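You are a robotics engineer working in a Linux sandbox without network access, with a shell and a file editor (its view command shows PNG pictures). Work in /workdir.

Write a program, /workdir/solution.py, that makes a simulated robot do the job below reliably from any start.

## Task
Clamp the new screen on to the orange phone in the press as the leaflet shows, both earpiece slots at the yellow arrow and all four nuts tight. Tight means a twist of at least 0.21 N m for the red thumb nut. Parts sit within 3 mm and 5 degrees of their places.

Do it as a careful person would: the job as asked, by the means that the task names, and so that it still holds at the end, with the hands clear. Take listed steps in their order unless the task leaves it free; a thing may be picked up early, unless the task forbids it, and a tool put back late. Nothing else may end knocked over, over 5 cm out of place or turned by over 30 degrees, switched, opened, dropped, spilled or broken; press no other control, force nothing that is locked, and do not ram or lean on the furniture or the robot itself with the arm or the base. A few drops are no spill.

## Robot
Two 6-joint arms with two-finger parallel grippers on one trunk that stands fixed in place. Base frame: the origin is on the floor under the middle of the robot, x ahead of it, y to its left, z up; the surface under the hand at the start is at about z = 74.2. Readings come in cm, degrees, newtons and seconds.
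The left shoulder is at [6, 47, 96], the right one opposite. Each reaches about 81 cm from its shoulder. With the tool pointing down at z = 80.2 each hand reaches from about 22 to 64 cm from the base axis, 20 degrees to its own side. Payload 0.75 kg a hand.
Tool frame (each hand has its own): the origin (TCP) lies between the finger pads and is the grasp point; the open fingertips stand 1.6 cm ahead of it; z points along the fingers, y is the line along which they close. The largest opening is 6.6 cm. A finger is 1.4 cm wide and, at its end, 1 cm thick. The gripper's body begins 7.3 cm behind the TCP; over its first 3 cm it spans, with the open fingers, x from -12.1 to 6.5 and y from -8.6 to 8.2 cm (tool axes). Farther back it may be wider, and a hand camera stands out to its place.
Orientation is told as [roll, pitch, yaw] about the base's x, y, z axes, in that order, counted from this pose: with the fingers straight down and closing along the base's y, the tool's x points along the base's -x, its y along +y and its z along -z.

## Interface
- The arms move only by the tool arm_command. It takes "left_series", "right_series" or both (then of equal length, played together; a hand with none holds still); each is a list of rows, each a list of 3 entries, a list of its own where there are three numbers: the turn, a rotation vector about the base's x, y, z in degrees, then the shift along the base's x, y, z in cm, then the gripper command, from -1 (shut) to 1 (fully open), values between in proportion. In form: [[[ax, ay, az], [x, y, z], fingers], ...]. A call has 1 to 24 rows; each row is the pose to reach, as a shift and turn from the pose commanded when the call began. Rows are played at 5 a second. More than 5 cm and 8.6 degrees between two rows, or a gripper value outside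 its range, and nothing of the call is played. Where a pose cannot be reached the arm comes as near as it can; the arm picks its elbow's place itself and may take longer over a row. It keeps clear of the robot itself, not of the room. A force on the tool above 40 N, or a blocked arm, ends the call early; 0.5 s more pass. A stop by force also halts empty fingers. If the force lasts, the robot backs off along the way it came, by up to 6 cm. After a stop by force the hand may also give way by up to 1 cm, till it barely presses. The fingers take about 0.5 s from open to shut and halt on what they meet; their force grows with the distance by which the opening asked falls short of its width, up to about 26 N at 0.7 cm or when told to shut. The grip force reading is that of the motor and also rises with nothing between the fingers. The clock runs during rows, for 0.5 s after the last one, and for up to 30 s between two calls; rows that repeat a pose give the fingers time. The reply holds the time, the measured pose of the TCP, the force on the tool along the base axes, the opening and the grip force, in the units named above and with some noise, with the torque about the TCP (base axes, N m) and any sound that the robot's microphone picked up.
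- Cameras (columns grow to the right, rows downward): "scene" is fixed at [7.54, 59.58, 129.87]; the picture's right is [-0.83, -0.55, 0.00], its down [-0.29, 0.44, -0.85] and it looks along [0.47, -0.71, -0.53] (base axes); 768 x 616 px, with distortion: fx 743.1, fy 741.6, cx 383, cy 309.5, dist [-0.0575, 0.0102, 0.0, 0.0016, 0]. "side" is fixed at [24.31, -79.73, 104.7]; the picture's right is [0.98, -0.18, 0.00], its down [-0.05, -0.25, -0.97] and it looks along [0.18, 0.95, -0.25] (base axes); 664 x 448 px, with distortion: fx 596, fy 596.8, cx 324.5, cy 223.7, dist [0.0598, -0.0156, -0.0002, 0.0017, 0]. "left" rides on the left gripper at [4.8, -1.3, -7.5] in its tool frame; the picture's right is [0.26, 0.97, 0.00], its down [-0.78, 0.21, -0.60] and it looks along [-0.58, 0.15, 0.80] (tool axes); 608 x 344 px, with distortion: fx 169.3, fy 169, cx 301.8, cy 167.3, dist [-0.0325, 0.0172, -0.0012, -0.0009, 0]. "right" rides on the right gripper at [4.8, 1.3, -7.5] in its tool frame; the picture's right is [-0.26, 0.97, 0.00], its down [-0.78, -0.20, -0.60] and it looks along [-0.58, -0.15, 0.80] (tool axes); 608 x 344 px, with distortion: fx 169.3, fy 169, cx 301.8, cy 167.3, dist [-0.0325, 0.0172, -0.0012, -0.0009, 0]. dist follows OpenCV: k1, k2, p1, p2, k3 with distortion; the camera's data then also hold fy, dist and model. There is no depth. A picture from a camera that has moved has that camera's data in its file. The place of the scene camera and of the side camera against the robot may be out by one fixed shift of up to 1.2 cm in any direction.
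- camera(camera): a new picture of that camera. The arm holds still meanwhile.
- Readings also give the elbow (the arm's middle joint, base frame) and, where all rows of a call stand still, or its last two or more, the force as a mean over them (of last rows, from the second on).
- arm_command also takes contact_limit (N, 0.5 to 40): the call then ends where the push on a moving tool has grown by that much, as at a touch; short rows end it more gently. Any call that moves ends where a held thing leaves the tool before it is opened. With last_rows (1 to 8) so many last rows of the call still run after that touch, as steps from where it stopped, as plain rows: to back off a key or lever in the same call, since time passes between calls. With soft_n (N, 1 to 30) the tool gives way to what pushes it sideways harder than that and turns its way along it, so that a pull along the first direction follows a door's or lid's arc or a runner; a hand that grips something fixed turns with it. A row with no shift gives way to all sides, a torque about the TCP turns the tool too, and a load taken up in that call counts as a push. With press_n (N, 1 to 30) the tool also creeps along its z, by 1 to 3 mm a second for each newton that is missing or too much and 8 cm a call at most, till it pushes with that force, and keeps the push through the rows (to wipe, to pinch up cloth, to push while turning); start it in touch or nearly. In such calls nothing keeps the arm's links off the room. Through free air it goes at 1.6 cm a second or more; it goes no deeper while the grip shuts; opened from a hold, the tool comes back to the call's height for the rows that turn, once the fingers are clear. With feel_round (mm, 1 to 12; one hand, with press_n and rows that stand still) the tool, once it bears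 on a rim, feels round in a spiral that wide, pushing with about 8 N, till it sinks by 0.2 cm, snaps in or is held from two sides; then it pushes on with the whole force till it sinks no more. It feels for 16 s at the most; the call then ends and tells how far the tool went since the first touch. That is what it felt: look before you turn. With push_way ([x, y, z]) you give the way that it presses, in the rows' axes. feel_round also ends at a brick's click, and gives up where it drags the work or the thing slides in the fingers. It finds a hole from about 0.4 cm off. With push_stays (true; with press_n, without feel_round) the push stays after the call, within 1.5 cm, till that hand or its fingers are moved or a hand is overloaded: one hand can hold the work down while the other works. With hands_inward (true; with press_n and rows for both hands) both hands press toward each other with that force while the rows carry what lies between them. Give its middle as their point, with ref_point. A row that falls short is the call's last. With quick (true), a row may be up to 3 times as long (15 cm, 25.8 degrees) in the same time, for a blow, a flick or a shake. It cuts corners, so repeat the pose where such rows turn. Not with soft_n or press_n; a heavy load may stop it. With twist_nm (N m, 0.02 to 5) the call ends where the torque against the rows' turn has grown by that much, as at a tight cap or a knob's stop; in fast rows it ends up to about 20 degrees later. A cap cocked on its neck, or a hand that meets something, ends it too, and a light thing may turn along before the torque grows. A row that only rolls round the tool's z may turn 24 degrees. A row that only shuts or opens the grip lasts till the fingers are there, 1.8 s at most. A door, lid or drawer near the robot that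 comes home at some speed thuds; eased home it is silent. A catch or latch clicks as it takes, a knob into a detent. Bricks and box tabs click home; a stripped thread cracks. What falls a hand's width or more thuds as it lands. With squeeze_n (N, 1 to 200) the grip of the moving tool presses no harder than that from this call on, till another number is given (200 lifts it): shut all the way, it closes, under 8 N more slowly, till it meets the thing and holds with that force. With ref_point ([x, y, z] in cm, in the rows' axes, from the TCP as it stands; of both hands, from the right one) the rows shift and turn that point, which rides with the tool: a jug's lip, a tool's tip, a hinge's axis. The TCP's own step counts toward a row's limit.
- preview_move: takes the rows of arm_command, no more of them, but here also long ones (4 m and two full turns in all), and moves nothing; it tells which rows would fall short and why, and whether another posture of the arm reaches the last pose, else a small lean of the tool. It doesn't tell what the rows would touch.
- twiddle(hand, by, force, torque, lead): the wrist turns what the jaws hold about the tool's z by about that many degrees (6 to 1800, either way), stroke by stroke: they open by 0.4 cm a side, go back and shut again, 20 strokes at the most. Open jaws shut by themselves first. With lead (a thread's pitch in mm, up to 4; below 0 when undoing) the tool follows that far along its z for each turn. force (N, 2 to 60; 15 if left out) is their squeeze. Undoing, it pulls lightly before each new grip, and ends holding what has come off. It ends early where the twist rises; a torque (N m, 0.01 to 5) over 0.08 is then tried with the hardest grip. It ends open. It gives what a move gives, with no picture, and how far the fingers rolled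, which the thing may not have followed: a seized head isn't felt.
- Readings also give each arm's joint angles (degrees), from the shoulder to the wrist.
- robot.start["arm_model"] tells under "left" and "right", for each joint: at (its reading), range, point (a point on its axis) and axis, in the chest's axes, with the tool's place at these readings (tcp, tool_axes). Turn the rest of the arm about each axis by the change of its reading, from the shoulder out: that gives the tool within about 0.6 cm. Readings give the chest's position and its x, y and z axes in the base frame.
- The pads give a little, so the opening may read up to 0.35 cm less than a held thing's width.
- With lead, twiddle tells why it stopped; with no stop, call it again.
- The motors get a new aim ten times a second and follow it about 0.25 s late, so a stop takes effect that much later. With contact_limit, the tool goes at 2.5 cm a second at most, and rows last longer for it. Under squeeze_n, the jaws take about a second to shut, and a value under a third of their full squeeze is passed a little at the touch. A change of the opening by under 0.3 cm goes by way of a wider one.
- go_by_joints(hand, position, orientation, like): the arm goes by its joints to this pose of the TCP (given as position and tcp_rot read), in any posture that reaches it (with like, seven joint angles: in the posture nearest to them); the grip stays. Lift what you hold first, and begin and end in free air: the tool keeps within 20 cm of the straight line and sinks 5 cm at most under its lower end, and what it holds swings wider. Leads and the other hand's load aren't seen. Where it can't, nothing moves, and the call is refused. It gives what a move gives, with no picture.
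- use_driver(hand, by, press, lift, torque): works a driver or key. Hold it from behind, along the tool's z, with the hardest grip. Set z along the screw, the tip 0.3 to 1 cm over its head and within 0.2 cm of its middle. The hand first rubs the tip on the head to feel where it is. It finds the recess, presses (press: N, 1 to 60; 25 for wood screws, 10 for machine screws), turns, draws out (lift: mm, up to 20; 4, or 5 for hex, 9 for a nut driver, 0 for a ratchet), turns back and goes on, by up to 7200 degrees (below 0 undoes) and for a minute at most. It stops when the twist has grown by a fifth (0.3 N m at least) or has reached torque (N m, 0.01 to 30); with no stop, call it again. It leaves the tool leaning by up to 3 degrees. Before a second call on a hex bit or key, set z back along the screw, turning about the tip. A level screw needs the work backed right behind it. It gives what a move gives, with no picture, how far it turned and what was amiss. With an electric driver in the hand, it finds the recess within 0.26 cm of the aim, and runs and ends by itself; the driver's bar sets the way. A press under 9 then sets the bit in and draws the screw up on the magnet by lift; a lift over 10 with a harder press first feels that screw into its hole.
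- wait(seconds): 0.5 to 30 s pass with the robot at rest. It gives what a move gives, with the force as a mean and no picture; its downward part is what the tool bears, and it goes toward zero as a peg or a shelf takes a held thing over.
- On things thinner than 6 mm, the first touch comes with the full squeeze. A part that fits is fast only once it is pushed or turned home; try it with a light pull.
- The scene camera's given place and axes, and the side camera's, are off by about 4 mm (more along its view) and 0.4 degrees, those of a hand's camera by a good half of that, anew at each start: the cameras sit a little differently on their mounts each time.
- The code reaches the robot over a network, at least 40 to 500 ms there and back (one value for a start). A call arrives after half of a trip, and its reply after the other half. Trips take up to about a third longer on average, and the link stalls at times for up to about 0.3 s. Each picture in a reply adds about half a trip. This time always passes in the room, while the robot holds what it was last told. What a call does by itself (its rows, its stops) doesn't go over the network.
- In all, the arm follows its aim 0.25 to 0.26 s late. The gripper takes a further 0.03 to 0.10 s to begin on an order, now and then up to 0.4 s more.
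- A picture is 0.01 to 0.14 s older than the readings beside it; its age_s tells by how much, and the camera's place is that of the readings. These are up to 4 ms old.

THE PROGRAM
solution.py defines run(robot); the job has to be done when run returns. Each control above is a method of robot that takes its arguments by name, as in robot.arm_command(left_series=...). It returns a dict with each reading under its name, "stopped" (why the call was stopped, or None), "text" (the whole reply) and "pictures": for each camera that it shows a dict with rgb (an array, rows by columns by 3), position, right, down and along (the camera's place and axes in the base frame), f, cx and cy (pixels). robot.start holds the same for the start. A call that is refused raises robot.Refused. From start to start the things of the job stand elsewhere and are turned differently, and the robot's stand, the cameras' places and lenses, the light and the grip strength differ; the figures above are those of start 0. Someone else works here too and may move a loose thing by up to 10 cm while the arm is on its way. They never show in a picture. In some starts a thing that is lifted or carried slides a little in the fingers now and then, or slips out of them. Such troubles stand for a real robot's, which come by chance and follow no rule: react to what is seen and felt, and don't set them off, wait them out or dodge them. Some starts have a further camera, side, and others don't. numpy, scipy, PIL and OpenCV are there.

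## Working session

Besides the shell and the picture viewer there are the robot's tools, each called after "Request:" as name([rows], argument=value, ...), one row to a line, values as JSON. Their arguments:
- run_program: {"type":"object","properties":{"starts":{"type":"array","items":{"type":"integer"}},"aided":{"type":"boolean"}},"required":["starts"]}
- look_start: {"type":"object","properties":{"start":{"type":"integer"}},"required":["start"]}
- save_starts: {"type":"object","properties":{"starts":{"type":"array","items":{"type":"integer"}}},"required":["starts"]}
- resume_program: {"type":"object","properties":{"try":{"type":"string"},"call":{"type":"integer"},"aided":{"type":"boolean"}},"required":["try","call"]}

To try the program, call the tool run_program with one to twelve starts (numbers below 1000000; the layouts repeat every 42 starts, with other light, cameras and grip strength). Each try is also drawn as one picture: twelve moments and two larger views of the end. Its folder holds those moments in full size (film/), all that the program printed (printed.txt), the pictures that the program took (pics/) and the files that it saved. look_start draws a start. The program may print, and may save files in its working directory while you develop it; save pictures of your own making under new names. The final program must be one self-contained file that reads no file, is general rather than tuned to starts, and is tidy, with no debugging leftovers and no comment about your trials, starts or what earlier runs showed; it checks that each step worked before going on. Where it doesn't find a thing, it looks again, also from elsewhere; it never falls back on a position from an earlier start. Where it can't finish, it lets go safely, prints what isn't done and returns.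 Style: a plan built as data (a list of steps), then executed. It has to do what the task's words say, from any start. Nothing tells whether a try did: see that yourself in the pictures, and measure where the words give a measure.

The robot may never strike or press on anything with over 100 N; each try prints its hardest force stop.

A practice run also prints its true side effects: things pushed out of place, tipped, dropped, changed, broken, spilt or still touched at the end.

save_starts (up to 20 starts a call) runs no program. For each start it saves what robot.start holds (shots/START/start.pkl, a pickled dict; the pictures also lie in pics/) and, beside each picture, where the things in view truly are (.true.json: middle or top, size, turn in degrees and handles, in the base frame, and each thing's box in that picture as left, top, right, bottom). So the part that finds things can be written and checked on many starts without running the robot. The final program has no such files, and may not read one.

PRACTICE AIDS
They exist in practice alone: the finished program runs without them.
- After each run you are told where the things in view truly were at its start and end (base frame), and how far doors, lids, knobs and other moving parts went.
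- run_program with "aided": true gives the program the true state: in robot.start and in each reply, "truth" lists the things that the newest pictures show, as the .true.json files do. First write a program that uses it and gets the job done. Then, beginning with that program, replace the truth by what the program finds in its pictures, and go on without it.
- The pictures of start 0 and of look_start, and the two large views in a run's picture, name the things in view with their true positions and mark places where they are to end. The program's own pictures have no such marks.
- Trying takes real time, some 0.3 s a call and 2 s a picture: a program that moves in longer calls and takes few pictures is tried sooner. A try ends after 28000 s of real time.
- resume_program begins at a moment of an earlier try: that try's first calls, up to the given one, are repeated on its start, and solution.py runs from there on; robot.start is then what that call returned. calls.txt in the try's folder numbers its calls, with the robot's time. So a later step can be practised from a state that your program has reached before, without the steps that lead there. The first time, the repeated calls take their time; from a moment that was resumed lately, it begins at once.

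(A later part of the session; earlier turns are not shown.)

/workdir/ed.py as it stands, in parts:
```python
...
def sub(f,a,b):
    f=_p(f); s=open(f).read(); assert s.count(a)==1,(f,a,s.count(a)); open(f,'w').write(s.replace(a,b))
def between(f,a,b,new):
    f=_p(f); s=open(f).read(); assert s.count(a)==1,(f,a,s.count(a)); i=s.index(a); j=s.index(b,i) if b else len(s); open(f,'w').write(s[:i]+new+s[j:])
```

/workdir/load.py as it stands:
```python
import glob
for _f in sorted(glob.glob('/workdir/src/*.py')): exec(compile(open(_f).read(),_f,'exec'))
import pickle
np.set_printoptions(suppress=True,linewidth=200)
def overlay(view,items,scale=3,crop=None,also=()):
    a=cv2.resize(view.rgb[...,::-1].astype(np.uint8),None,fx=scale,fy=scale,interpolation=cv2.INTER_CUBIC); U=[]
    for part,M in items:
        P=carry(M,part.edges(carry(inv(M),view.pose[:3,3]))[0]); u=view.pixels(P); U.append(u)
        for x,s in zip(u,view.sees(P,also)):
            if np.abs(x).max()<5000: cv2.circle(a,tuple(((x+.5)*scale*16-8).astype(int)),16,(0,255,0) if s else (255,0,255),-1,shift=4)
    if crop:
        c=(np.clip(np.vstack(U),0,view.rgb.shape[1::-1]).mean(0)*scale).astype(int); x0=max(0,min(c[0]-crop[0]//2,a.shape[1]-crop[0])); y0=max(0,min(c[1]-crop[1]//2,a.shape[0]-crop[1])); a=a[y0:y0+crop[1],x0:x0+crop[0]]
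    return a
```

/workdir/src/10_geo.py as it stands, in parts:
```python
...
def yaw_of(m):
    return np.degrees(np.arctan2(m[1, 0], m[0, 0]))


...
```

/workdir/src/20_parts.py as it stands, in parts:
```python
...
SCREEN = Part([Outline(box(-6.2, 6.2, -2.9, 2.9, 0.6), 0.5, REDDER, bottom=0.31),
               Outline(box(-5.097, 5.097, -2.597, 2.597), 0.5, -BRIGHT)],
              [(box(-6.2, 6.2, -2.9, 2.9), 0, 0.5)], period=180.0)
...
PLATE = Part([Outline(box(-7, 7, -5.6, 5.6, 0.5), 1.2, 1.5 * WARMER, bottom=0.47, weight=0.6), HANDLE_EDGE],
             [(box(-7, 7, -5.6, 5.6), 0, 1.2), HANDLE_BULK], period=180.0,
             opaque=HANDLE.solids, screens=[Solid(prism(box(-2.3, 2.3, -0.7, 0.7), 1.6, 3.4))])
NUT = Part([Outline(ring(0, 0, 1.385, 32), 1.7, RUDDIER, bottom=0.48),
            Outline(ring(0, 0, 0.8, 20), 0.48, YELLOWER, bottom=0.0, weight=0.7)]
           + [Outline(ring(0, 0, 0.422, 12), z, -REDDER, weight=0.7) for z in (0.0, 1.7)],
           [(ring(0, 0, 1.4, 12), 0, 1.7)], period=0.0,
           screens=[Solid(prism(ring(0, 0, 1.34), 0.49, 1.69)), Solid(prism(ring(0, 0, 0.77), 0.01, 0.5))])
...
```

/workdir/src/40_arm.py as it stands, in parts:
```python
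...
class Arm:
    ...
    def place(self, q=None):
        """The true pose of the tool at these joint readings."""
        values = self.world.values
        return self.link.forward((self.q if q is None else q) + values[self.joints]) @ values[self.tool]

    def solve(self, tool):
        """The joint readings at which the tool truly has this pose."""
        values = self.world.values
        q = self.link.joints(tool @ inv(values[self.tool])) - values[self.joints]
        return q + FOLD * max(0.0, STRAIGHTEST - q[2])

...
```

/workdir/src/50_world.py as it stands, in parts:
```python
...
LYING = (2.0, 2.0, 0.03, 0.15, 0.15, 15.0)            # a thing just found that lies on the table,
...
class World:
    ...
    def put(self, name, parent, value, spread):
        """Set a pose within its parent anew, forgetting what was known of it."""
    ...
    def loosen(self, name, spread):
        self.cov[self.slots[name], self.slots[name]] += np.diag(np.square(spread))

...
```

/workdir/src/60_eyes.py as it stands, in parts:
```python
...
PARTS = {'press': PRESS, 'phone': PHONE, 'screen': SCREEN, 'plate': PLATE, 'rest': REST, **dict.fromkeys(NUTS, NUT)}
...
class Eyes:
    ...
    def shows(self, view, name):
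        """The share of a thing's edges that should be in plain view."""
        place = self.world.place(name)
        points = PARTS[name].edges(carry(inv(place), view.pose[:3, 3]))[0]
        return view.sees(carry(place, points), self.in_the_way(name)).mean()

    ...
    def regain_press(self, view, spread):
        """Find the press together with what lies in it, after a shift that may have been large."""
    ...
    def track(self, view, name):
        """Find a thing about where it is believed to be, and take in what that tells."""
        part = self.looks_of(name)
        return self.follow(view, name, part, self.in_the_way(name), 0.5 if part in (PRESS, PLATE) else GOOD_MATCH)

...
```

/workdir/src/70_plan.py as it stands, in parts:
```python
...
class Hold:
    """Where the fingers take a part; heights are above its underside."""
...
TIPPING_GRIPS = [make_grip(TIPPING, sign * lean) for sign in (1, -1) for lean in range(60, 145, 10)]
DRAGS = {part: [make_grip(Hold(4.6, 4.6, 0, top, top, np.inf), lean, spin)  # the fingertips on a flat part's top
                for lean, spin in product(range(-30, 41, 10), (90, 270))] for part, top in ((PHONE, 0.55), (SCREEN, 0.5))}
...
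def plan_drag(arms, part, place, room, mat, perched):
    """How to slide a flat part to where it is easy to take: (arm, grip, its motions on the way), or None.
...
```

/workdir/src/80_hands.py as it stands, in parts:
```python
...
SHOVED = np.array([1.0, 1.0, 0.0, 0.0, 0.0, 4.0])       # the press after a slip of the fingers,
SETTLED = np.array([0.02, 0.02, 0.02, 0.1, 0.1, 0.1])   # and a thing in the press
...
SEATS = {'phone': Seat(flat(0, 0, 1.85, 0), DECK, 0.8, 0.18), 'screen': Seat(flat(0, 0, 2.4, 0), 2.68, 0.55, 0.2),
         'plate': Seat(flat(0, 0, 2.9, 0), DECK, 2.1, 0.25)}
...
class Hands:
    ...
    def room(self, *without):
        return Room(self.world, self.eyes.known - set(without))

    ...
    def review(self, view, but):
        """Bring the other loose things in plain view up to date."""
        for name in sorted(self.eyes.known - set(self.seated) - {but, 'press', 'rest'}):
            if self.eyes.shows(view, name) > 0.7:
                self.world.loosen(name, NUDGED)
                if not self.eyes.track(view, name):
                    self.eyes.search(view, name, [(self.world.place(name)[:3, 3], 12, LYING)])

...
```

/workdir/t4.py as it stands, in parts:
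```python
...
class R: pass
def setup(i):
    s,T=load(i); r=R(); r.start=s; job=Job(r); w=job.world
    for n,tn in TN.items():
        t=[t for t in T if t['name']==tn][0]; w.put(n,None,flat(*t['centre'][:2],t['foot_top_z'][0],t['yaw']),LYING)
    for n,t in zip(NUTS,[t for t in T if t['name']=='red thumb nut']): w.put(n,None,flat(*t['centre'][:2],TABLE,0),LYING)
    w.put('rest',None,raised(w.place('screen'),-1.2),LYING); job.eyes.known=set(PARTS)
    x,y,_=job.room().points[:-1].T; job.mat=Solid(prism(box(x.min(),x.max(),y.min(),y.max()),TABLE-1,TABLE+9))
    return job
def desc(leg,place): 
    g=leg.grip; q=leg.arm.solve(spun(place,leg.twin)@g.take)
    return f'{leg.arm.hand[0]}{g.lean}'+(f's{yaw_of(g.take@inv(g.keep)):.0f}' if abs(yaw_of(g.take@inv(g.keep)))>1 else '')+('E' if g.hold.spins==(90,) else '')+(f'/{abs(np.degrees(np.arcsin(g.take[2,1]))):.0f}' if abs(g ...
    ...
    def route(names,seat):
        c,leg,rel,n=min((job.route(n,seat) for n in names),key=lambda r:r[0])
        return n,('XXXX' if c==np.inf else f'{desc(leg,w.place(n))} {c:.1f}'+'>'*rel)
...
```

```bash
cd /workdir && cat t4.py; echo ------; cat hooks.py; echo -----; cat build.py; echo ----; cat x_check.py; echo ---; cat sm lg; ls
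```

```text
from load import *
from lib_t import load
import sys,time
TN={'press':'screen press','phone':'orange phone','screen':'new phone screen','plate':'clear press plate'}
class R: pass
def setup(i):
    s,T=load(i); r=R(); r.start=s; job=Job(r); w=job.world
    for n,tn in TN.items():
        t=[t for t in T if t['name']==tn][0]; w.put(n,None,flat(*t['centre'][:2],t['foot_top_z'][0],t['yaw']),LYING)
    for n,t in zip(NUTS,[t for t in T if t['name']=='red thumb nut']): w.put(n,None,flat(*t['centre'][:2],TABLE,0),LYING)
    w.put('rest',None,raised(w.place('screen'),-1.2),LYING); job.eyes.known=set(PARTS)
    x,y,_=job.room().points[:-1].T; job.mat=Solid(prism(box(x.min(),x.max(),y.min(),y.max()),TABLE-1,TABLE+9))
    return job
def desc(leg,place): 
    g=leg.grip; q=leg.arm.solve(spun(place,leg.twin)@g.take)
    return f'{leg.arm.hand[0]}{g.lean}'+(f's{yaw_of(g.take@inv(g.keep)):.0f}' if abs(yaw_of(g.take@inv(g.keep)))>1 else '')+('E' if g.hold.spins==(90,) else '')+(f'/{abs(np.degrees(np.arcsin(g.take[2,1]))):.0f}' if abs(g.take[2,1])>.01 else '')+(f'e{q[2]:.0f}' if q[2]<40 else '')
if __name__=='__main__':
  for i in (range(int(sys.argv[1]),42,2) if len(sys.argv)==2 else map(int,sys.argv[1:])):
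    job=setup(i); w=job.world; out=f'{i:2d}'; t0=time.time(); A=list(job.arms.values())
    def route(names,seat):
        c,leg,rel,n=min((job.route(n,seat) for n in names),key=lambda r:r[0])
        return n,('XXXX' if c==np.inf else f'{desc(leg,w.place(n))} {c:.1f}'+'>'*rel)
    for n in('phone','screen','plate'):
        out+=' |'+route([n],SEATS[n])[1]; w.put(n,'press',SEATS[n].place,LYING)
    left=list(NUTS); out+=' ||'
    for s in STUD_SEATS:
        n,d=route(left,s); left.remove(n); w.put(n,'press',raised(s.place,-.6),LYING)
        s=plan_stroke(A,w.place(n),job.room(n)); out+=f' {d} [{s.arm.hand[0]}{s.grip.lean}/{s.sweep:.0f}]'
    print(out,f'{time.time()-t0:.0f}s',flush=True)
------
"""Development only: logging and overlays wrapped round the program's classes."""
import pickle,time,traceback,sys
from dev import Rec
LOG=[];KEEP=[];PICS={}
def P(*a):
    LOG.append(' '.join(f'{x:.2f}' if isinstance(x,float) else str(np.round(x,2)).replace('  ',' ') if isinstance(x,np.ndarray) else str(x) for x in a))
def overlay_(view,items,scale=2):
    a=cv2.resize(view.rgb[...,::-1].astype(np.uint8),None,fx=scale,fy=scale,interpolation=cv2.INTER_CUBIC)
    for part,M,also in items:
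        if not part.outlines: continue
        Q=carry(M,part.edges(carry(inv(M),view.pose[:3,3]))[0]); u=view.pixels(Q)
        for x,s in zip(u,view.sees(Q,also)):
            if s: cv2.circle(a,tuple(((x+.5)*scale*16-8).astype(int)),12,(0,255,0),-1,shift=4)
    return a
np.set_printoptions(suppress=True,linewidth=200)
STATE={'n':0,'fit':None}
_fit=fit_edges
def fit_edges(*a,**k):
    f=_fit(*a,**k)
    if STATE['fit'] is None or f.worth()>STATE['fit'].worth(): STATE['fit']=f
    return f
_look=Eyes.look
def look(s,camera):
    v=_look(s,camera); STATE['n']+=1; PICS[STATE['n']]=STATE['rec'].log[-1][2]['pictures'][camera]; STATE['view']=v; v.n=STATE['n']; return v
Eyes.look=look
_track=Eyes.track
def track(s,view,name,*a,**k):
    STATE['fit']=None; before=s.world.place(name,view.camera); ok=_track(s,view,name,*a,**k); f=STATE['fit']
    P(f'   v{view.n}',view.camera,name,'ok' if ok else 'FAIL',f'{f.match:.2f} {f.count}/{f.total}',f'{np.linalg.norm(gap(before,s.world.place(name,view.camera))[:3]):.2f}')
    if ok and name in MARKS: LOG[-1]+=f' lead {s.lead[name]:.2f}'
    if ok: KEEP.append((view.n,view.camera,name,s.world.place(name,view.camera),getattr(s.arms.get(view.camera),'width',0),s.world.parents[name]))
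    if not ok: cv2.imwrite(f'fail_{view.n:03d}_{name.replace(" ","")}.jpg',overlay_(view,[(PARTS[name],f.place,s.in_the_way(name))]))
    return ok
Eyes.track=track
_regain=Eyes.regain_press
def regain(s,view,spread):
    STATE['fit']=None; before=s.world.place('press'); ok=_regain(s,view,spread); f=STATE['fit']; P(f'   v{view.n} REGAIN',ok,f'{f.match:.2f} {f.count}/{f.total}',gap(before,s.world.place('press'))[[0,1,5]]); return ok
Eyes.regain_press=regain
def shot(job,tag):
    v=STATE['view']; v.pose=job.world.place(v.camera)
    cv2.imwrite(f'm_{v.n:03d}_{tag}.jpg',overlay_(v,[(PARTS[n],job.world.place(n),job.eyes.in_the_way(n)) for n in job.eyes.known]))
def NOW(): return f'#{len(STATE["rec"].log)-1} t={STATE["rec"].last["time_s"]:.0f}'
def mark(s,tag,*a):
    w=s.world; o=STATE['rec'].last
    if tag=='step': checkpoint(s,str(STATE.setdefault('step',0))); STATE['step']+=1; LOG[-1]+=' STEP '+a[0]+f' t={o["time_s"]:.0f}'; return
    if tag=='route':
        c,leg,rel,name=a; g=leg and leg.grip
        P(NOW(),'route',name,w.place(name)[:3,3],f'yaw {yaw_of(w.place(name)):.0f} cost',float(c),'relay' if rel else '',*([leg.arm.hand,'lean',g.lean,'skew',turn_vector((g.take@inv(g.keep))[:3,:3]).round(0),'w',g.hold.width] if leg else [])); return
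    if tag=='plan': P(NOW(),'stroke',a[0].arm.hand,'lean',a[0].grip.lean,'sweep',a[0].sweep); return
    if tag=='twist':
        arm,name,made,st=a; P(NOW(),'  twist',name,f'{made:.0f}','z',s.nut_height(name),'Mz',arm.twist,'w',arm.width,'F',np.array(o[arm.hand+'_contact_force']).round(0),'P',w.place('press')[:2,3],f'{yaw_of(w.place("press")):.1f}',(st or '')[:60]); return
    if tag=='tight':
        arm,name,angle,tw,st=a; P(NOW(),'  tight',name,f'{angle:.0f} z',s.nut_height(name),f's{np.linalg.norm(st):.1f}','w',arm.width,'G',o[arm.hand+'_grasp_force'],'P',w.place('press')[:2,3],f'{yaw_of(w.place("press")):.1f}',' '.join(f'{100*t:.0f}' for t in tw[-14:])); return
    arm,name,goal=a
    P(NOW(),tag,name,'miss',gap(goal,arm.place()).round(2),'w',arm.width,'Fz',o[arm.hand+'_contact_force'][2],'tips',tip_heights(w.place(arm.tool,name),arm.width),*(['in press',gap(np.eye(4),w.place(name,'press'))] if tag in('hover','seated','left') else [f'z {w.place(name)[2,3]-TABLE:.2f} tilt {tilt_of(w.place(name)):.1f}'])); shot(s,tag)
Hands.mark=mark
_align=Hands.align
def align(s,arm,name,goal,*a,**k):
    n=STATE['n']; c=len(STATE['rec'].log); _align(s,arm,name,goal,*a,**k); n=STATE['n']-n; c=len(STATE['rec'].log)-c-n
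    if n>1 or c>2: P('  align',gap(goal(),arm.place())[:3],'looks',n,'moves',c)
Hands.align=align
_settle=Arm.settle
SETTLES=[]
def settle(s,goal,*a,**k):
    q0=s.q.copy(); aim0=s.aim.copy(); q=s.solve(goal); r=_settle(s,goal,*a,**k); SETTLES.append((s.hand,q0,aim0,q,s.q.copy(),s.aim.copy(),gap(goal,s.place()),s.holds)); return r
Arm.settle=settle
_attempt=attempt
def attempt(robot,what,act,*args):
    try: act(*args)
    except (Trouble,robot.Refused) as t: P(NOW(),'TROUBLE',what,':',str(t)[:200]); print(str(t)[:60]); return False
    return True
def checkpoint(job,tag):
    rec=STATE['rec']
    d={'values':job.world.values,'parents':job.world.parents,'slots':job.world.slots,'cov':job.world.cov,'parked':[a.hand for a in job.parked],
       'arms':{h:{k:v for k,v in a.__dict__.items() if k not in('robot','world','link','hold')} for h,a in job.arms.items()},'start':STATE['start0'],
       'handled':{n:s.place for n,s in job.handled.items()},'seated':{n:s.place for n,s in job.seated.items()},'mat':job.mat and job.mat.corners,'finds':job.eyes.finds,'known':job.eyes.known,'lead':job.eyes.lead}
    pickle.dump(d,open(f'ck_{tag}.pkl','wb'))
    P('CHECKPOINT',tag,'call',len(rec.log)-1+STATE.get('base',0))
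def restore(rec,path):
    d=pickle.load(open(path,'rb')); rec.start=STATE['start0']=d['start']; job=Job(rec); w=job.world
    w.values,w.parents,w.slots,w.cov=d['values'],d['parents'],d['slots'],d['cov']; job.eyes.known,job.eyes.lead=d['known'],d['lead']; job.eyes.finds=d.get('finds',{n:('',np.zeros(3)) for n in PARTS}); job.parked={job.arms[h] for h in d['parked']}
    job.seated={n:min(list(SEATS.values())+STUD_SEATS,key=lambda s:np.abs(s.place-p).sum()) for n,p in d['seated'].items()}; job.handled={n:min(list(SEATS.values())+STUD_SEATS,key=lambda s:np.abs(s.place-p).sum()) for n,p in d.get('handled',d['seated']).items()}; job.mat=None if d['mat'] is None else Solid(d['mat'])
    for h,a in job.arms.items():
        a.__dict__.update(d['arms'][h]); q=a.q.copy(); a.read(rec.r.start); a.aim=a.aim+(a.q-q)*(np.abs(a.q-q).max()>1.5); a.stopped=None
    if 'press' in w.slots: w.loosen('press',(.3,.3,0,0,0,2))
    return job
def devrun(robot,main):
    rec=STATE['rec']=Rec(robot); STATE['start0']=robot.start
    try: main(rec)
    except Exception: LOG.append(traceback.format_exc()); print(LOG[-1][-300:])
    finally:
        if STATE.get('keep'): pickle.dump((KEEP,PICS),open('keep.pkl','wb'))
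        pickle.dump(SETTLES,open('settles.pkl','wb'))
        open('log.txt','w').write('\n'.join(LOG)+'\n')
        pickle.dump([(n,k,{a:b for a,b in o.items() if a!='pictures'}) for n,k,o in rec.log],open('log.pkl','wb'))
def main(r):
    if RESUME:
        job=restore(r,f'/workdir/runs/{RESUME[0]}/ck_{RESUME[1]}.pkl'); STATE['step']=RESUME[1]; STATE['base']=RESUME[2]
    else: job=Job(r)
    carry_out(r,job,PLAN[RESUME[1] if RESUME else 0:STOP])
    checkpoint(job,'end')
import glob
def run(robot): devrun(robot,main)
-----
"""build.py            clean final file
build.py dev [RUN STEP] [stop=N] [x.py]   with logging; RUN STEP resumes at that step's checkpoint"""
import sys,glob,re
s=''.join(open(f).read().rstrip('\n')+'\n\n' for f in sorted(glob.glob('/workdir/src/*.py'))).rstrip('\n')+'\n'
a=sys.argv[1:]
if a:
    x=[f for f in a if f.endswith('.py')]; stop=next((int(f[5:]) for f in a if f.startswith('stop=')),None); r=[f for f in a[1:] if f[0].isdigit()]; R=None
    if r:
        d=glob.glob(f'/workdir/runs/{r[0]}*')[0]; r[0]=d.split('/')[-1]; call=int(re.search(f'CHECKPOINT {r[1]} call (\\d+)',open(d+'/log.txt').read()).group(1)); R=(r[0],int(r[1]),call); print('resume',d.split('/')[-1],call)
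    s+=f"\nimport sys\nsys.path.insert(0,'/workdir')\nRESUME={R!r};STOP={stop}\n"+open('/workdir/hooks.py').read()+''.join(open(f).read() for f in x)
else:
    s=re.sub(r'\n    def mark\(self, \*details\):\n        pass\n','',s); s=re.sub(r'(?m)^ *(self|job)\.mark\(.*\n','',s)
s=re.sub(r'\n{4,}','\n\n\n',s)
open('/workdir/solution.py','w').write(s); compile(s,'solution.py','exec')
----
def nut_truth(r,arm):
    T=r.camera(camera=arm.hand).get('truth',[]); p=arm.place()[:2,3]
    n=min((t for t in T if t['name']=='red thumb nut'),key=lambda t:np.linalg.norm(np.array(t['centre'][:2])-p),default=None)
    pr=[t['yaw'] for t in T if t['name'] in('screen press','clear press plate')]
    return n and n['yaw']-(pr[0] if pr else 0)
def main(r):
    job=Job(r); carry_out(r,job,PLAN[:-1]); checkpoint(job,'end')
    if len(job.seated)==7:
      for stud in (3,2,1,0):
        name=job.nut_on(stud); stroke=job.reach_round(name); arm=stroke.arm; y0=nut_truth(r,arm); job.take_nut(name,stroke,0,HARD_GRIP); line=[]; y1=nut_truth(r,arm)
        for j in range(12):
            job.swing(name,stroke,min(stroke.sweep,4*j+4),5); y=nut_truth(r,arm); line.append(f'{arm.twist:.2f}:{wrap(y0-y,180):.0f}' if y is not None and y0 is not None else f'{arm.twist:.2f}')
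            if arm.twist>0.55 or (y is not None and y0 is not None and wrap(y0-y,180)>4): break
        P('CHECK',stud,'lean',stroke.grip.lean,' '.join(line)); job.leave_nut(name,stroke); job.rise(arm,3)
    job.withdraw()
---
#!/bin/bash
# sm RUN_START : troubles, steps, tightening
d=$(ls -d /workdir/runs/$1*|head -1); grep 'STEP' $d/log.txt | sed 's/.*call \([0-9]*\) .* t=\(.*\)/#\1 \2s/' | tr '\n' ' '; echo " fails $(grep -c FAIL $d/log.txt)"
grep 'TROUBLE\|CHECK \|Traceback\|Error\|'"${2:-  tight}" $d/log.txt | sed 's/  */ /g; s/ G [0-9.]* P [^]]*]//; s/ w [0-9.]*//' | cut -c1-${W:-150}
#!/bin/bash
# lg RUN_START [pattern to drop]
grep -v '^  File\|^    [a-z~^]\|^ *[~^]' /workdir/runs/$1*/log.txt | grep -v "${2:-  v.* ok }" | uniq -f2 | cut -c1-${W:-170}
__pycache__
a.txt
b.txt
build.py
bundle.py
cal8.pkl
calls.py
dev.py
e.py
ed.py
hooks.py
job_old.py
kin0.py
lg
lib_t.py
load.py
m1.py
m2.py
m3.py
m4.py
m5.py
m6.py
m7.py
m8.py
m9.py
m9b.py
mont.py
o1.txt
o2.txt
pics
refine.py
runs
shots
sm
solution.py
src
src_old1
src_old2
src_old3
start0
t1.py
t10.py
t11.py
t12.py
t13.py
t14.py
t2.py
t3.py
t4.py
t5.py
t6.py
t7.py
t8.py
t9.py
t_edge.py
v
v.png
vis0.py
x1.py
x2.py
x3.py
x_check.py
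x_fine.py
x_tight.py
x_tumble.py
```

```bash
cd /workdir && cat > e.py <<'EOF'
from ed import *
sub('src/70_plan.py',"Hold(4.6, 4.6, 0, top, top, np.inf)","Hold(4.0, 4.6, 0, top, top, np.inf)")
EOF
cat ed.py; python e.py && (timeout 550 python t4.py 1 > o1.txt 2>&1 & timeout 550 python t4.py 0 > o2.txt 2>&1; wait; sort -n o1.txt o2.txt)
```

```text
import os
def _p(f): return '/workdir/'+f if os.path.exists('/workdir/'+f) else '/workdir/src/'+f
def sub(f,a,b):
    f=_p(f); s=open(f).read(); assert s.count(a)==1,(f,a,s.count(a)); open(f,'w').write(s.replace(a,b))
def between(f,a,b,new):
    f=_p(f); s=open(f).read(); assert s.count(a)==1,(f,a,s.count(a)); i=s.index(a); j=s.index(b,i) if b else len(s); open(f,'w').write(s[:i]+new+s[j:])
 0 |l20 1.1 |l20 1.4 |r30s-30 4.0 || r0 0.0 [r0/335] r0 0.1 [l0/335] r10 0.4 [r-10/140] r20 0.8 [r0/335] 20s
 1 |l0 0.0 |l5 0.2 |l30 2.2 || l15 0.8 [l0/335] l-20 1.4 [l0/335] r25 1.6 [l0/335] l-35 2.9 [l0/335] 19s
 2 |l5 0.2 |l5/4 2.1 |r20 1.1 || r5 0.1 [r0/335] r10 0.3 [l0/335] r20 0.9 [l0/335] r0 0.0 [r0/335] 17s
 3 |l15 0.9 |l10 3.1> |l40s40 6.0 || r15 0.6 [r-15/105] r15 0.8 [l0/335] r35 2.3 [l-10/120] r0 0.1 [r0/335] 15s
 4 |l5 0.2 |l5 1.1 |l30s10 3.0 || r5 0.2 [r0/335] r15 0.7 [l0/335] r25 1.5 [l0/335] r10 0.3 [l0/335] 20s
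 5 |l5 0.1 |l5/8 5.0> |l-40s40 8.0 || l20 1.2 [l-15/105] r35 2.6 [l0/335] r0 2.7> [l0/335] r15 0.5 [l0/335] 18s
 6 |l0 0.0 |l0 0.0 |l25s10 2.8 || r20 0.9 [l-10/135] l20 0.9 [l0/335] r5 2.9> [l0/335] r5 0.1 [l0/335] 19s
 7 |l0 0.1 |l0 0.2 |l30E 3.3 || r15 0.6 [l-10/120] r-25 1.8 [l0/335] r5 2.6> [l0/335] r5 0.2 [l0/335] 19s
 8 |l0 0.1 |l0 0.1 |l20 1.0 || r20 0.8 [l0/335] r30 1.8 [l0/335] r10 2.8> [l0/335] r25 1.6 [l0/335] 20s
 9 |l0 0.0 |l0 0.1 |l25s10 2.3 || l10 0.3 [l0/335] r25 1.3 [l-5/170] r10 0.4 [l0/335] r15 3.2> [l0/335] 15s
10 |l15 0.6 |l10 1.1 |r30s-20 3.8 || r5 0.1 [r0/335] r10 0.3 [l0/335] r20 0.9 [l-10/130] r0 0.1 [r0/335] 15s
11 |l5 0.1 |l0 0.3 |l35s30 4.7 || l30 1.9 [l-15/85] r-35 2.9 [l0/335] r25 3.8> [l0/335] r35 2.6 [l0/335] 21s
12 |l0 0.0 |l5 0.2 |l25s10 2.8 || r15 0.7 [l0/335] r25 1.3 [l0/335] r35 2.9 [l0/335] r10 0.3 [l0/335] 14s
13 |l10 0.3 |l0 1.8 |l35s20 4.2 || r10 0.3 [r-5/165] r15 0.7 [l0/335] r30 1.7 [l0/335] r5 0.1 [r0/335] 13s
14 |l0 0.1 |l0 0.0 |l35s30 4.5 || l10 0.3 [l0/335] l15 0.8 [l0/335] r5 2.5> [l-5/150] r-40 3.3 [l0/335] 21s
15 |l5 0.2 |l5 0.2 |l30s30 4.1 || r15 0.5 [r-15/125] r20 0.8 [l0/335] r30 2.2 [l0/335] r15 0.5 [r0/335] 13s
16 |l0 0.1 |l5 0.1 |r30s-10 2.8 || r15 0.5 [r-15/120] r20 0.9 [l0/335] r35 2.4 [l0/335] r5 0.1 [l0/335] 18s
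17 |l5 0.2 |l0 0.5 |l30s30 4.0 || r15 0.6 [r-15/115] r25 1.2 [l0/335] r35 2.5 [l0/335] r5 0.2 [l0/335] 19s
18 |l5 0.2 |l5 0.2 |l30s10 2.9 || r10 0.3 [r0/335] r10 0.4 [l0/335] r25 1.3 [l0/335] r0 0.0 [r0/335] 22s
19 |l0 0.0 |l0 0.0 |l15 0.8 || l20 0.8 [l0/335] r35 2.4 [l0/335] r0 2.2> [l0/335] r15 0.6 [l0/335] 23s
20 |l15 1.0 |l15 0.7 |r25 2.0 || r0 0.1 [r0/335] r10 0.3 [l0/335] r20 0.8 [l-15/130] r5 0.1 [r0/335] 17s
21 |l15 1.3 |l10/4e40 3.1 |r25 1.4 || r35 2.5 [l-15/95] r5 0.1 [r0/335] r20 0.8 [l0/335] r20 0.9 [r-20/80] 21s
22 |l5 0.1 |l0 0.2 |l35s10 3.9 || r20 0.9 [l-15/130] l20 0.9 [l0/335] r0 2.7> [l0/335] r5 0.2 [l0/335] 20s
23 |l0 0.1 |l0 0.2 |r30 2.7 || r5 0.1 [r0/335] r10 0.3 [l0/335] r20 0.9 [l0/335] r10 0.3 [l0/335] 19s
24 |l5 0.2 |l15 2.9> |l35s30 4.8 || r20 1.0 [l-20/70] r25 1.3 [l0/335] r-40 3.5 [l0/335] r15 0.6 [r0/335] 21s
25 |l0 0.1 |l5 0.5 |l35s30 4.7 || r35 2.7 [l-15/120] r35 2.6 [l0/335] r20 3.5> [l0/335] r25 1.5 [l0/335] 20s
26 |l5 0.2 |l5 1.4 |r30s-10 3.0 || r20 0.8 [l-20/90] r25 1.6 [l0/335] r0 3.1> [l0/335] r5 0.2 [l0/335] 16s
27 |l20 1.8 |l30s8/4 5.1 |r35s-40 5.2 || r5 0.1 [l0/335] r5 0.1 [r0/335] r0 0.1 [r0/335] r20 0.9 [r-20/100] 18s
28 |l20 1.8 |l15/4 5.7> |r30s-10 2.7 || r0 0.0 [r0/335] r5 0.1 [l0/335] r15 0.5 [r-15/115] r10 0.4 [r0/335] 14s
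29 |l25 1.6 |l15 4.1> |r35s-40 5.5 || r25 1.6 [r-35/60] r-30 2.1 [l0/335] r0 5.4> [l-25/60] r10 0.5 [r-10/130] 9s
30 |l0 0.0 |l0 0.0 |l25 1.5 || l20 0.9 [l0/335] r25 1.5 [l0/335] r15 0.8 [l0/340] l-30 2.4 [l0/335] 17s
31 |l0 0.1 |l0 0.1 |r25s-30 3.4 || r15 0.5 [r-15/125] r25 1.2 [l0/335] r35 2.5 [l0/335] r5 0.1 [l0/335] 17s
32 |l0 0.1 |l0 0.1 |l20 1.0 || l10 0.3 [l0/335] l20 0.8 [l0/335] l30 2.0 [l0/335] r25 1.4 [l0/335] 22s
33 |l5 0.1 |l0 0.2 |l35s30 4.8 || r35 2.6 [l-20/95] r5 3.0> [l0/335] r15 3.1> [l0/335] r20 1.0 [l0/335] 19s
34 |l10 0.4 |l20/4e40 5.2> |r30s-30 4.2 || r5 0.1 [r0/335] r10 0.3 [l0/335] r20 1.1 [l0/335] r5 0.2 [r0/335] 19s
35 |l0 0.5 |l-5 0.4 |r35s-10 3.8 || r15 0.5 [r-15/130] r5 0.1 [l0/335] r20 1.1 [l0/335] r5 0.1 [r0/335] 19s
36 |l0 0.1 |l0 0.1 |r35s-10 3.5 || r10 0.4 [r-10/125] r20 0.9 [l0/335] r35 2.3 [l0/335] r0 0.1 [l0/335] 20s
37 |l0 0.0 |l10 0.8 |l35s10 3.6 || l20 0.9 [l-10/135] r30 1.9 [l0/335] r10 2.8> [l0/335] r10 0.4 [l0/335] 17s
38 |l30 1.9 |l0 3.8> |r25 1.5 || r0 0.1 [r0/335] r5 0.1 [r0/335] r15 0.6 [r-15/115] r5 0.2 [r0/335] 16s
39 |l35 3.1 |XXXX |r25 1.4 || r15 0.8 [r-15/90] r25 1.4 [l0/335] r35 3.3 [l-25/40] r5 0.2 [r0/335] 19s
40 |l0 0.0 |l10/4 2.3 |l35s30 4.6 || l20 0.9 [l-10/145] r5 2.4> [l0/335] r5 2.5> [l0/335] r25 1.3 [l0/335] 29s
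41 |l15 0.5 |l10 0.9 |r25 1.8 || r0 0.0 [r0/335] r0 0.1 [l0/335] r10 0.4 [l-5/165] r5 0.1 [r0/335] 19s
```

```bash
cd /workdir && cat > e.py <<'EOF'
from ed import *
between('src/80_hands.py',"        if self.eyes.shows(view, 'press') < 0.12:\n            seen = False","    def review(",'''        seen = False
        for name in self.seated:
            if name != but and PARTS[name] in (PLATE, NUT) and self.eyes.shows(view, name) > 0.5:
                self.world.loosen(name, SETTLED)
                seen = self.eyes.track(view, name) or seen
        if self.eyes.shows(view, 'press') > 0.12:
            seen = self.eyes.track(view, 'press') or self.eyes.regain_press(view, SHOVED) or seen
        return seen

''')
EOF
python e.py; cat > t15.py <<'EOF'
from t4 import *
job=setup(39); w=job.world
w.put('phone','press',SEATS['phone'].place,LYING)
t=time.time()
print(w.place('screen')[:3,3],yaw_of(w.place('screen')),w.place('press')[:3,3],yaw_of(w.place('press')))
p=plan_drag(job.arms.values(),SCREEN,w.place('screen'),job.room('screen'),job.mat,True)
print(time.time()-t)
if p:
    arm,grip,m=p; end=m[-1]@w.place('screen'); print(arm.hand,grip.lean,end[:3,3],yaw_of(end),arm.solve(w.place('screen')@grip.take))
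    w.put('screen',None,end,LYING)
    c,leg,rel,n=job.route('screen',SEATS['screen']); print(c,rel,leg and desc(leg,end))
EOF
python t15.py; ls shots/39/pics; cat t9.py | head -30
```

```text
[63.1 17.3 75.4] 64.0 [50.1 -0.6 74.2] -100.0
0.4914278984069824
left -20 [61.80096189 18.05       75.4       ] 86.0 [27.66877088 58.47474249 51.38335349 -0.74309406 50.19747105  2.00682209]
7.8978588504703175 True l25/4
000_left.json
000_left.png
000_left.true.json
000_right.json
000_right.png
000_right.true.json
000_scene.json
000_scene.png
000_scene.true.json
000_side.json
000_side.png
000_side.true.json
from load import *
import copy,json
def from_ck(path):
    d=pickle.load(open(path,'rb'))
    class R: pass
    r=R(); r.start=d['start']; job=Job(r); w=job.world
    w.values,w.parents,w.slots,w.cov=d['values'],d['parents'],d['slots'],d['cov']; job.eyes.known,job.eyes.lead=d['known'],d['lead']
    job.seated={n:min(list(SEATS.values())+STUD_SEATS,key=lambda s:np.abs(s.place-p).sum()) for n,p in d['seated'].items()}; job.mat=Solid(d['mat'])
    for h,a in job.arms.items(): a.__dict__.update(d['arms'][h])
    return job
if __name__=='__main__':
    job=from_ck('runs/024_start2/ck_end.pkl'); w=job.world
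    for n in NUTS: print(n,w.place(n,'press')[:3,3].round(2),w.place(n,'press')[:3,2].round(2))
    room=job.room('nut 1'); start=w.place('nut 1'); arm=job.arms['right']
    for g in TIPPING_GRIPS:
        P_,S=strains(arm,NUT,[start],[g.take]); P_=P_[0,0];S=S[0,0]
        k=np.argmin(S+8*np.abs(P_[:,2,1])); print(g.lean,S[k].round(2),P_[k,:3,2].round(2),P_[k,2,1].round(2),round(room.clearance(P_[k],4.4,graze=True),2),round(room.clearance(P_[k],3.4,graze=True),2))
    import cv2
    j=json.load(open('runs/024_start2/pics/578_right.json')); j['rgb']=cv2.imread('runs/024_start2/pics/578_right.png')[...,::-1].copy()
    cv2.imwrite('v.png',cv2.resize(j['rgb'][...,::-1],None,fx=2,fy=2))
```

```bash
cd /workdir && python build.py dev stop=3
```

```text
(no output)
```

Request:
run_program(starts=[39,1,29,28], aided=true)

```text
start 39: the program ran to its end; ended at 407 s after 204 calls; force stops 0; side effects: none; picture: runs/029_start39/film.png
truly, at the start (base frame, cm): screen press middle [50.1, -0.6, 76.5], turned -100.0 degrees; orange phone middle [48.0, 28.3, 74.6], turned 46.0 degrees; new phone screen middle [63.1, 17.3, 75.6], turned 64.0 degrees; clear press plate middle [61.4, -25.5, 76.0], turned -93.0 degrees; red thumb nut middle [40.0, -17.4, 75.0], turned 77.0 degrees; red thumb nut middle [45.1, -23.1, 75.0], turned -60.0 degrees; red thumb nut middle [49.2, -17.3, 75.0], turned 78.0 degrees; red thumb nut middle [43.1, -29.1, 75.0], turned -20.0 degrees; screen rest middle [63.1, 17.3, 74.8], turned -116.0 degrees; new port board middle [44.0, 42.0, 75.6], turned 0.0 degrees; board rest middle [44.0, 42.0, 74.8], turned -90.0 degrees; yellow cloth middle [38.2, -54.7, 75.8]
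truly, at the end (base frame, cm): screen press middle [50.1, -0.6, 76.5], turned -100.0 degrees; orange phone middle [50.1, -0.6, 76.4], turned -100.0 degrees; new phone screen middle [50.1, -0.6, 76.8], turned -100.0 degrees; clear press plate middle [61.4, -25.5, 76.0], turned -93.0 degrees; red thumb nut middle [40.0, -17.4, 75.0], turned 77.0 degrees; red thumb nut middle [45.1, -23.1, 75.0], turned -60.0 degrees; red thumb nut middle [49.2, -17.3, 75.0], turned 78.0 degrees; red thumb nut middle [43.1, -29.1, 75.0], turned -20.0 degrees; screen rest middle [63.2, 17.2, 74.8], turned -116.0 degrees; yellow cloth middle [38.2, -54.7, 75.8]; press leaflet middle [79.9, -1.0, 87.3], turned -90.0 degrees; blue tray middle [60.5, -55.5, 75.5], turned -90.0 degrees; screen carton middle [80.0, 30.0, 77.0], turned -88.0 degrees; new port board middle [44.0, 42.0, 75.6], turned 0.0 degrees; board rest middle [44.0, 42.0, 74.8], turned -90.0 degrees; yellow scrap tray middle [60.5, 42.0, 75.1], turned -90.0 degrees
no grip takes the screen to its place
the screen cannot be seated as it is held
Done.

start 1: the program ran to its end; ended at 182 s after 89 calls; force stops 0; side effects: none; picture: runs/029_start1/film.png
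truly, at the start (base frame, cm): screen press middle [42.7, 16.1, 76.5], turned 88.0 degrees; orange phone middle [47.1, 35.0, 74.6], turned -135.0 degrees; new phone screen middle [60.3, 28.7, 75.6], turned 92.0 degrees; clear press plate middle [59.6, 9.9, 76.0], turned 10.0 degrees; red thumb nut middle [39.7, -10.1, 75.0], turned 22.0 degrees; red thumb nut middle [42.9, -3.7, 75.0], turned -86.0 degrees; red thumb nut middle [55.8, -1.7, 75.0], turned 115.0 degrees; red thumb nut middle [49.1, -1.7, 75.0], turned -20.0 degrees; screen rest middle [60.3, 28.7, 74.8], turned -88.0 degrees; new port board middle [44.0, 52.0, 75.6], turned 0.0 degrees; board rest middle [44.0, 52.0, 74.8], turned -90.0 degrees
truly, at the end (base frame, cm): screen press middle [42.7, 16.1, 76.5], turned 88.0 degrees; orange phone middle [42.7, 16.0, 76.4], turned 88.0 degrees; new phone screen middle [42.7, 16.0, 76.8], turned 88.0 degrees; clear press plate middle [59.6, 9.9, 76.0], turned 10.0 degrees; red thumb nut middle [39.7, -10.1, 75.0], turned 22.0 degrees; red thumb nut middle [42.9, -3.7, 75.0], turned -86.0 degrees; red thumb nut middle [55.8, -1.7, 75.0], turned 115.0 degrees; red thumb nut middle [49.1, -1.7, 75.0], turned -20.0 degrees; screen rest middle [60.3, 28.7, 74.8], turned -88.0 degrees; yellow cloth middle [38.2, -44.7, 75.8]; press leaflet middle [78.9, 9.7, 87.3], turned -90.0 degrees; new port board middle [44.0, 52.0, 75.6], turned 0.0 degrees; board rest middle [44.0, 52.0, 74.8], turned -90.0 degrees; blue tray middle [60.5, -45.5, 75.5], turned -90.0 degrees; yellow scrap tray middle [60.5, 52.0, 75.1], turned -90.0 degrees; screen carton middle [80.0, 40.0, 77.0], turned -88.0 degrees
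the left arm was stopped: stopped in row 14 (left hand): the
Done.

start 29: the program ran to its end; ended at 267 s after 128 calls; force stops 0; side effects: none; picture: runs/029_start29/film.png
truly, at the start (base frame, cm): screen press middle [51.5, 2.1, 76.5], turned -91.0 degrees; orange phone middle [47.7, 27.1, 74.6], turned 56.0 degrees; new phone screen middle [60.1, 20.6, 75.6], turned 102.0 degrees; clear press plate middle [66.5, -14.2, 76.0], turned -85.0 degrees; red thumb nut middle [47.8, -13.2, 75.0], turned -97.0 degrees; red thumb nut middle [49.1, -19.7, 75.0], turned 158.0 degrees; red thumb nut middle [53.3, -14.5, 75.0], turned 69.0 degrees; red thumb nut middle [45.0, -29.8, 75.0], turned 175.0 degrees; screen rest middle [60.1, 20.6, 74.8], turned -78.0 degrees; new port board middle [49.0, 42.0, 75.6], turned 0.0 degrees; board rest middle [49.0, 42.0, 74.8], turned -90.0 degrees
truly, at the end (base frame, cm): screen press middle [51.5, 2.1, 76.5], turned -91.0 degrees; orange phone middle [51.5, 2.1, 76.4], turned -91.0 degrees; new phone screen middle [51.5, 2.1, 76.8], turned -92.0 degrees; clear press plate middle [66.5, -14.2, 76.0], turned -85.0 degrees; red thumb nut middle [47.8, -13.2, 75.0], turned -97.0 degrees; red thumb nut middle [49.1, -19.7, 75.0], turned 158.0 degrees; red thumb nut middle [53.3, -14.5, 75.0], turned 69.0 degrees; red thumb nut middle [45.0, -29.8, 75.0], turned 175.0 degrees; screen rest middle [60.1, 20.6, 74.8], turned -78.0 degrees; yellow cloth middle [43.2, -54.7, 75.8]; press leaflet middle [85.0, 0.5, 87.3], turned -90.0 degrees; new port board middle [49.0, 42.0, 75.6], turned 0.0 degrees; board rest middle [49.0, 42.0, 74.8], turned -90.0 degrees; yellow scrap tray middle [65.5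, 42.0, 75.1], turned -90.0 degrees; screen carton middle [85.0, 30.0, 77.0], turned -88.0 degrees
Done.

start 28: the program ran to its end; ended at 196 s after 91 calls; force stops 0; side effects: none; picture: runs/029_start28/film.png
truly, at the start (base frame, cm): screen press middle [41.8, -5.7, 76.5], turned -95.0 degrees; orange phone middle [44.2, 9.8, 74.6], turned -170.0 degrees; new phone screen middle [58.1, 15.1, 75.6], turned 72.0 degrees; clear press plate middle [57.3, -7.5, 76.0], turned -87.0 degrees; red thumb nut middle [41.8, -21.0, 75.0], turned 0.0 degrees; red thumb nut middle [35.6, -30.1, 75.0], turned -176.0 degrees; red thumb nut middle [59.2, -19.5, 75.0], turned 161.0 degrees; red thumb nut middle [49.0, -35.1, 75.0], turned -66.0 degrees; screen rest middle [58.1, 15.1, 74.8], turned -108.0 degrees; new port board middle [39.0, 37.0, 75.6], turned 0.0 degrees; board rest middle [39.0, 37.0, 74.8], turned -90.0 degrees; yellow scrap tray middle [55.5, 37.0, 75.1], turned -90.0 degrees
truly, at the end (base frame, cm): screen press middle [41.8, -5.7, 76.5], turned -95.0 degrees; orange phone middle [41.8, -5.8, 76.4], turned -95.0 degrees; new phone screen middle [41.8, -5.8, 76.8], turned -95.0 degrees; clear press plate middle [57.3, -7.5, 76.0], turned -87.0 degrees; red thumb nut middle [41.8, -21.0, 75.0], turned 0.0 degrees; red thumb nut middle [35.6, -30.1, 75.0], turned -176.0 degrees; red thumb nut middle [59.2, -19.5, 75.0], turned 161.0 degrees; red thumb nut middle [49.0, -35.1, 75.0], turned -66.0 degrees; screen rest middle [58.1, 15.1, 74.8], turned -108.0 degrees; yellow cloth middle [33.2, -59.7, 75.8]; press leaflet middle [74.9, -6.0, 87.3], turned -90.0 degrees; blue tray middle [55.5, -60.5, 75.5], turned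 -90.0 degrees; new port board middle [39.0, 37.0, 75.6], turned 0.0 degrees; board rest middle [39.0, 37.0, 74.8], turned -90.0 degrees; yellow scrap tray middle [55.5, 37.0, 75.1], turned -90.0 degrees
Done.
```

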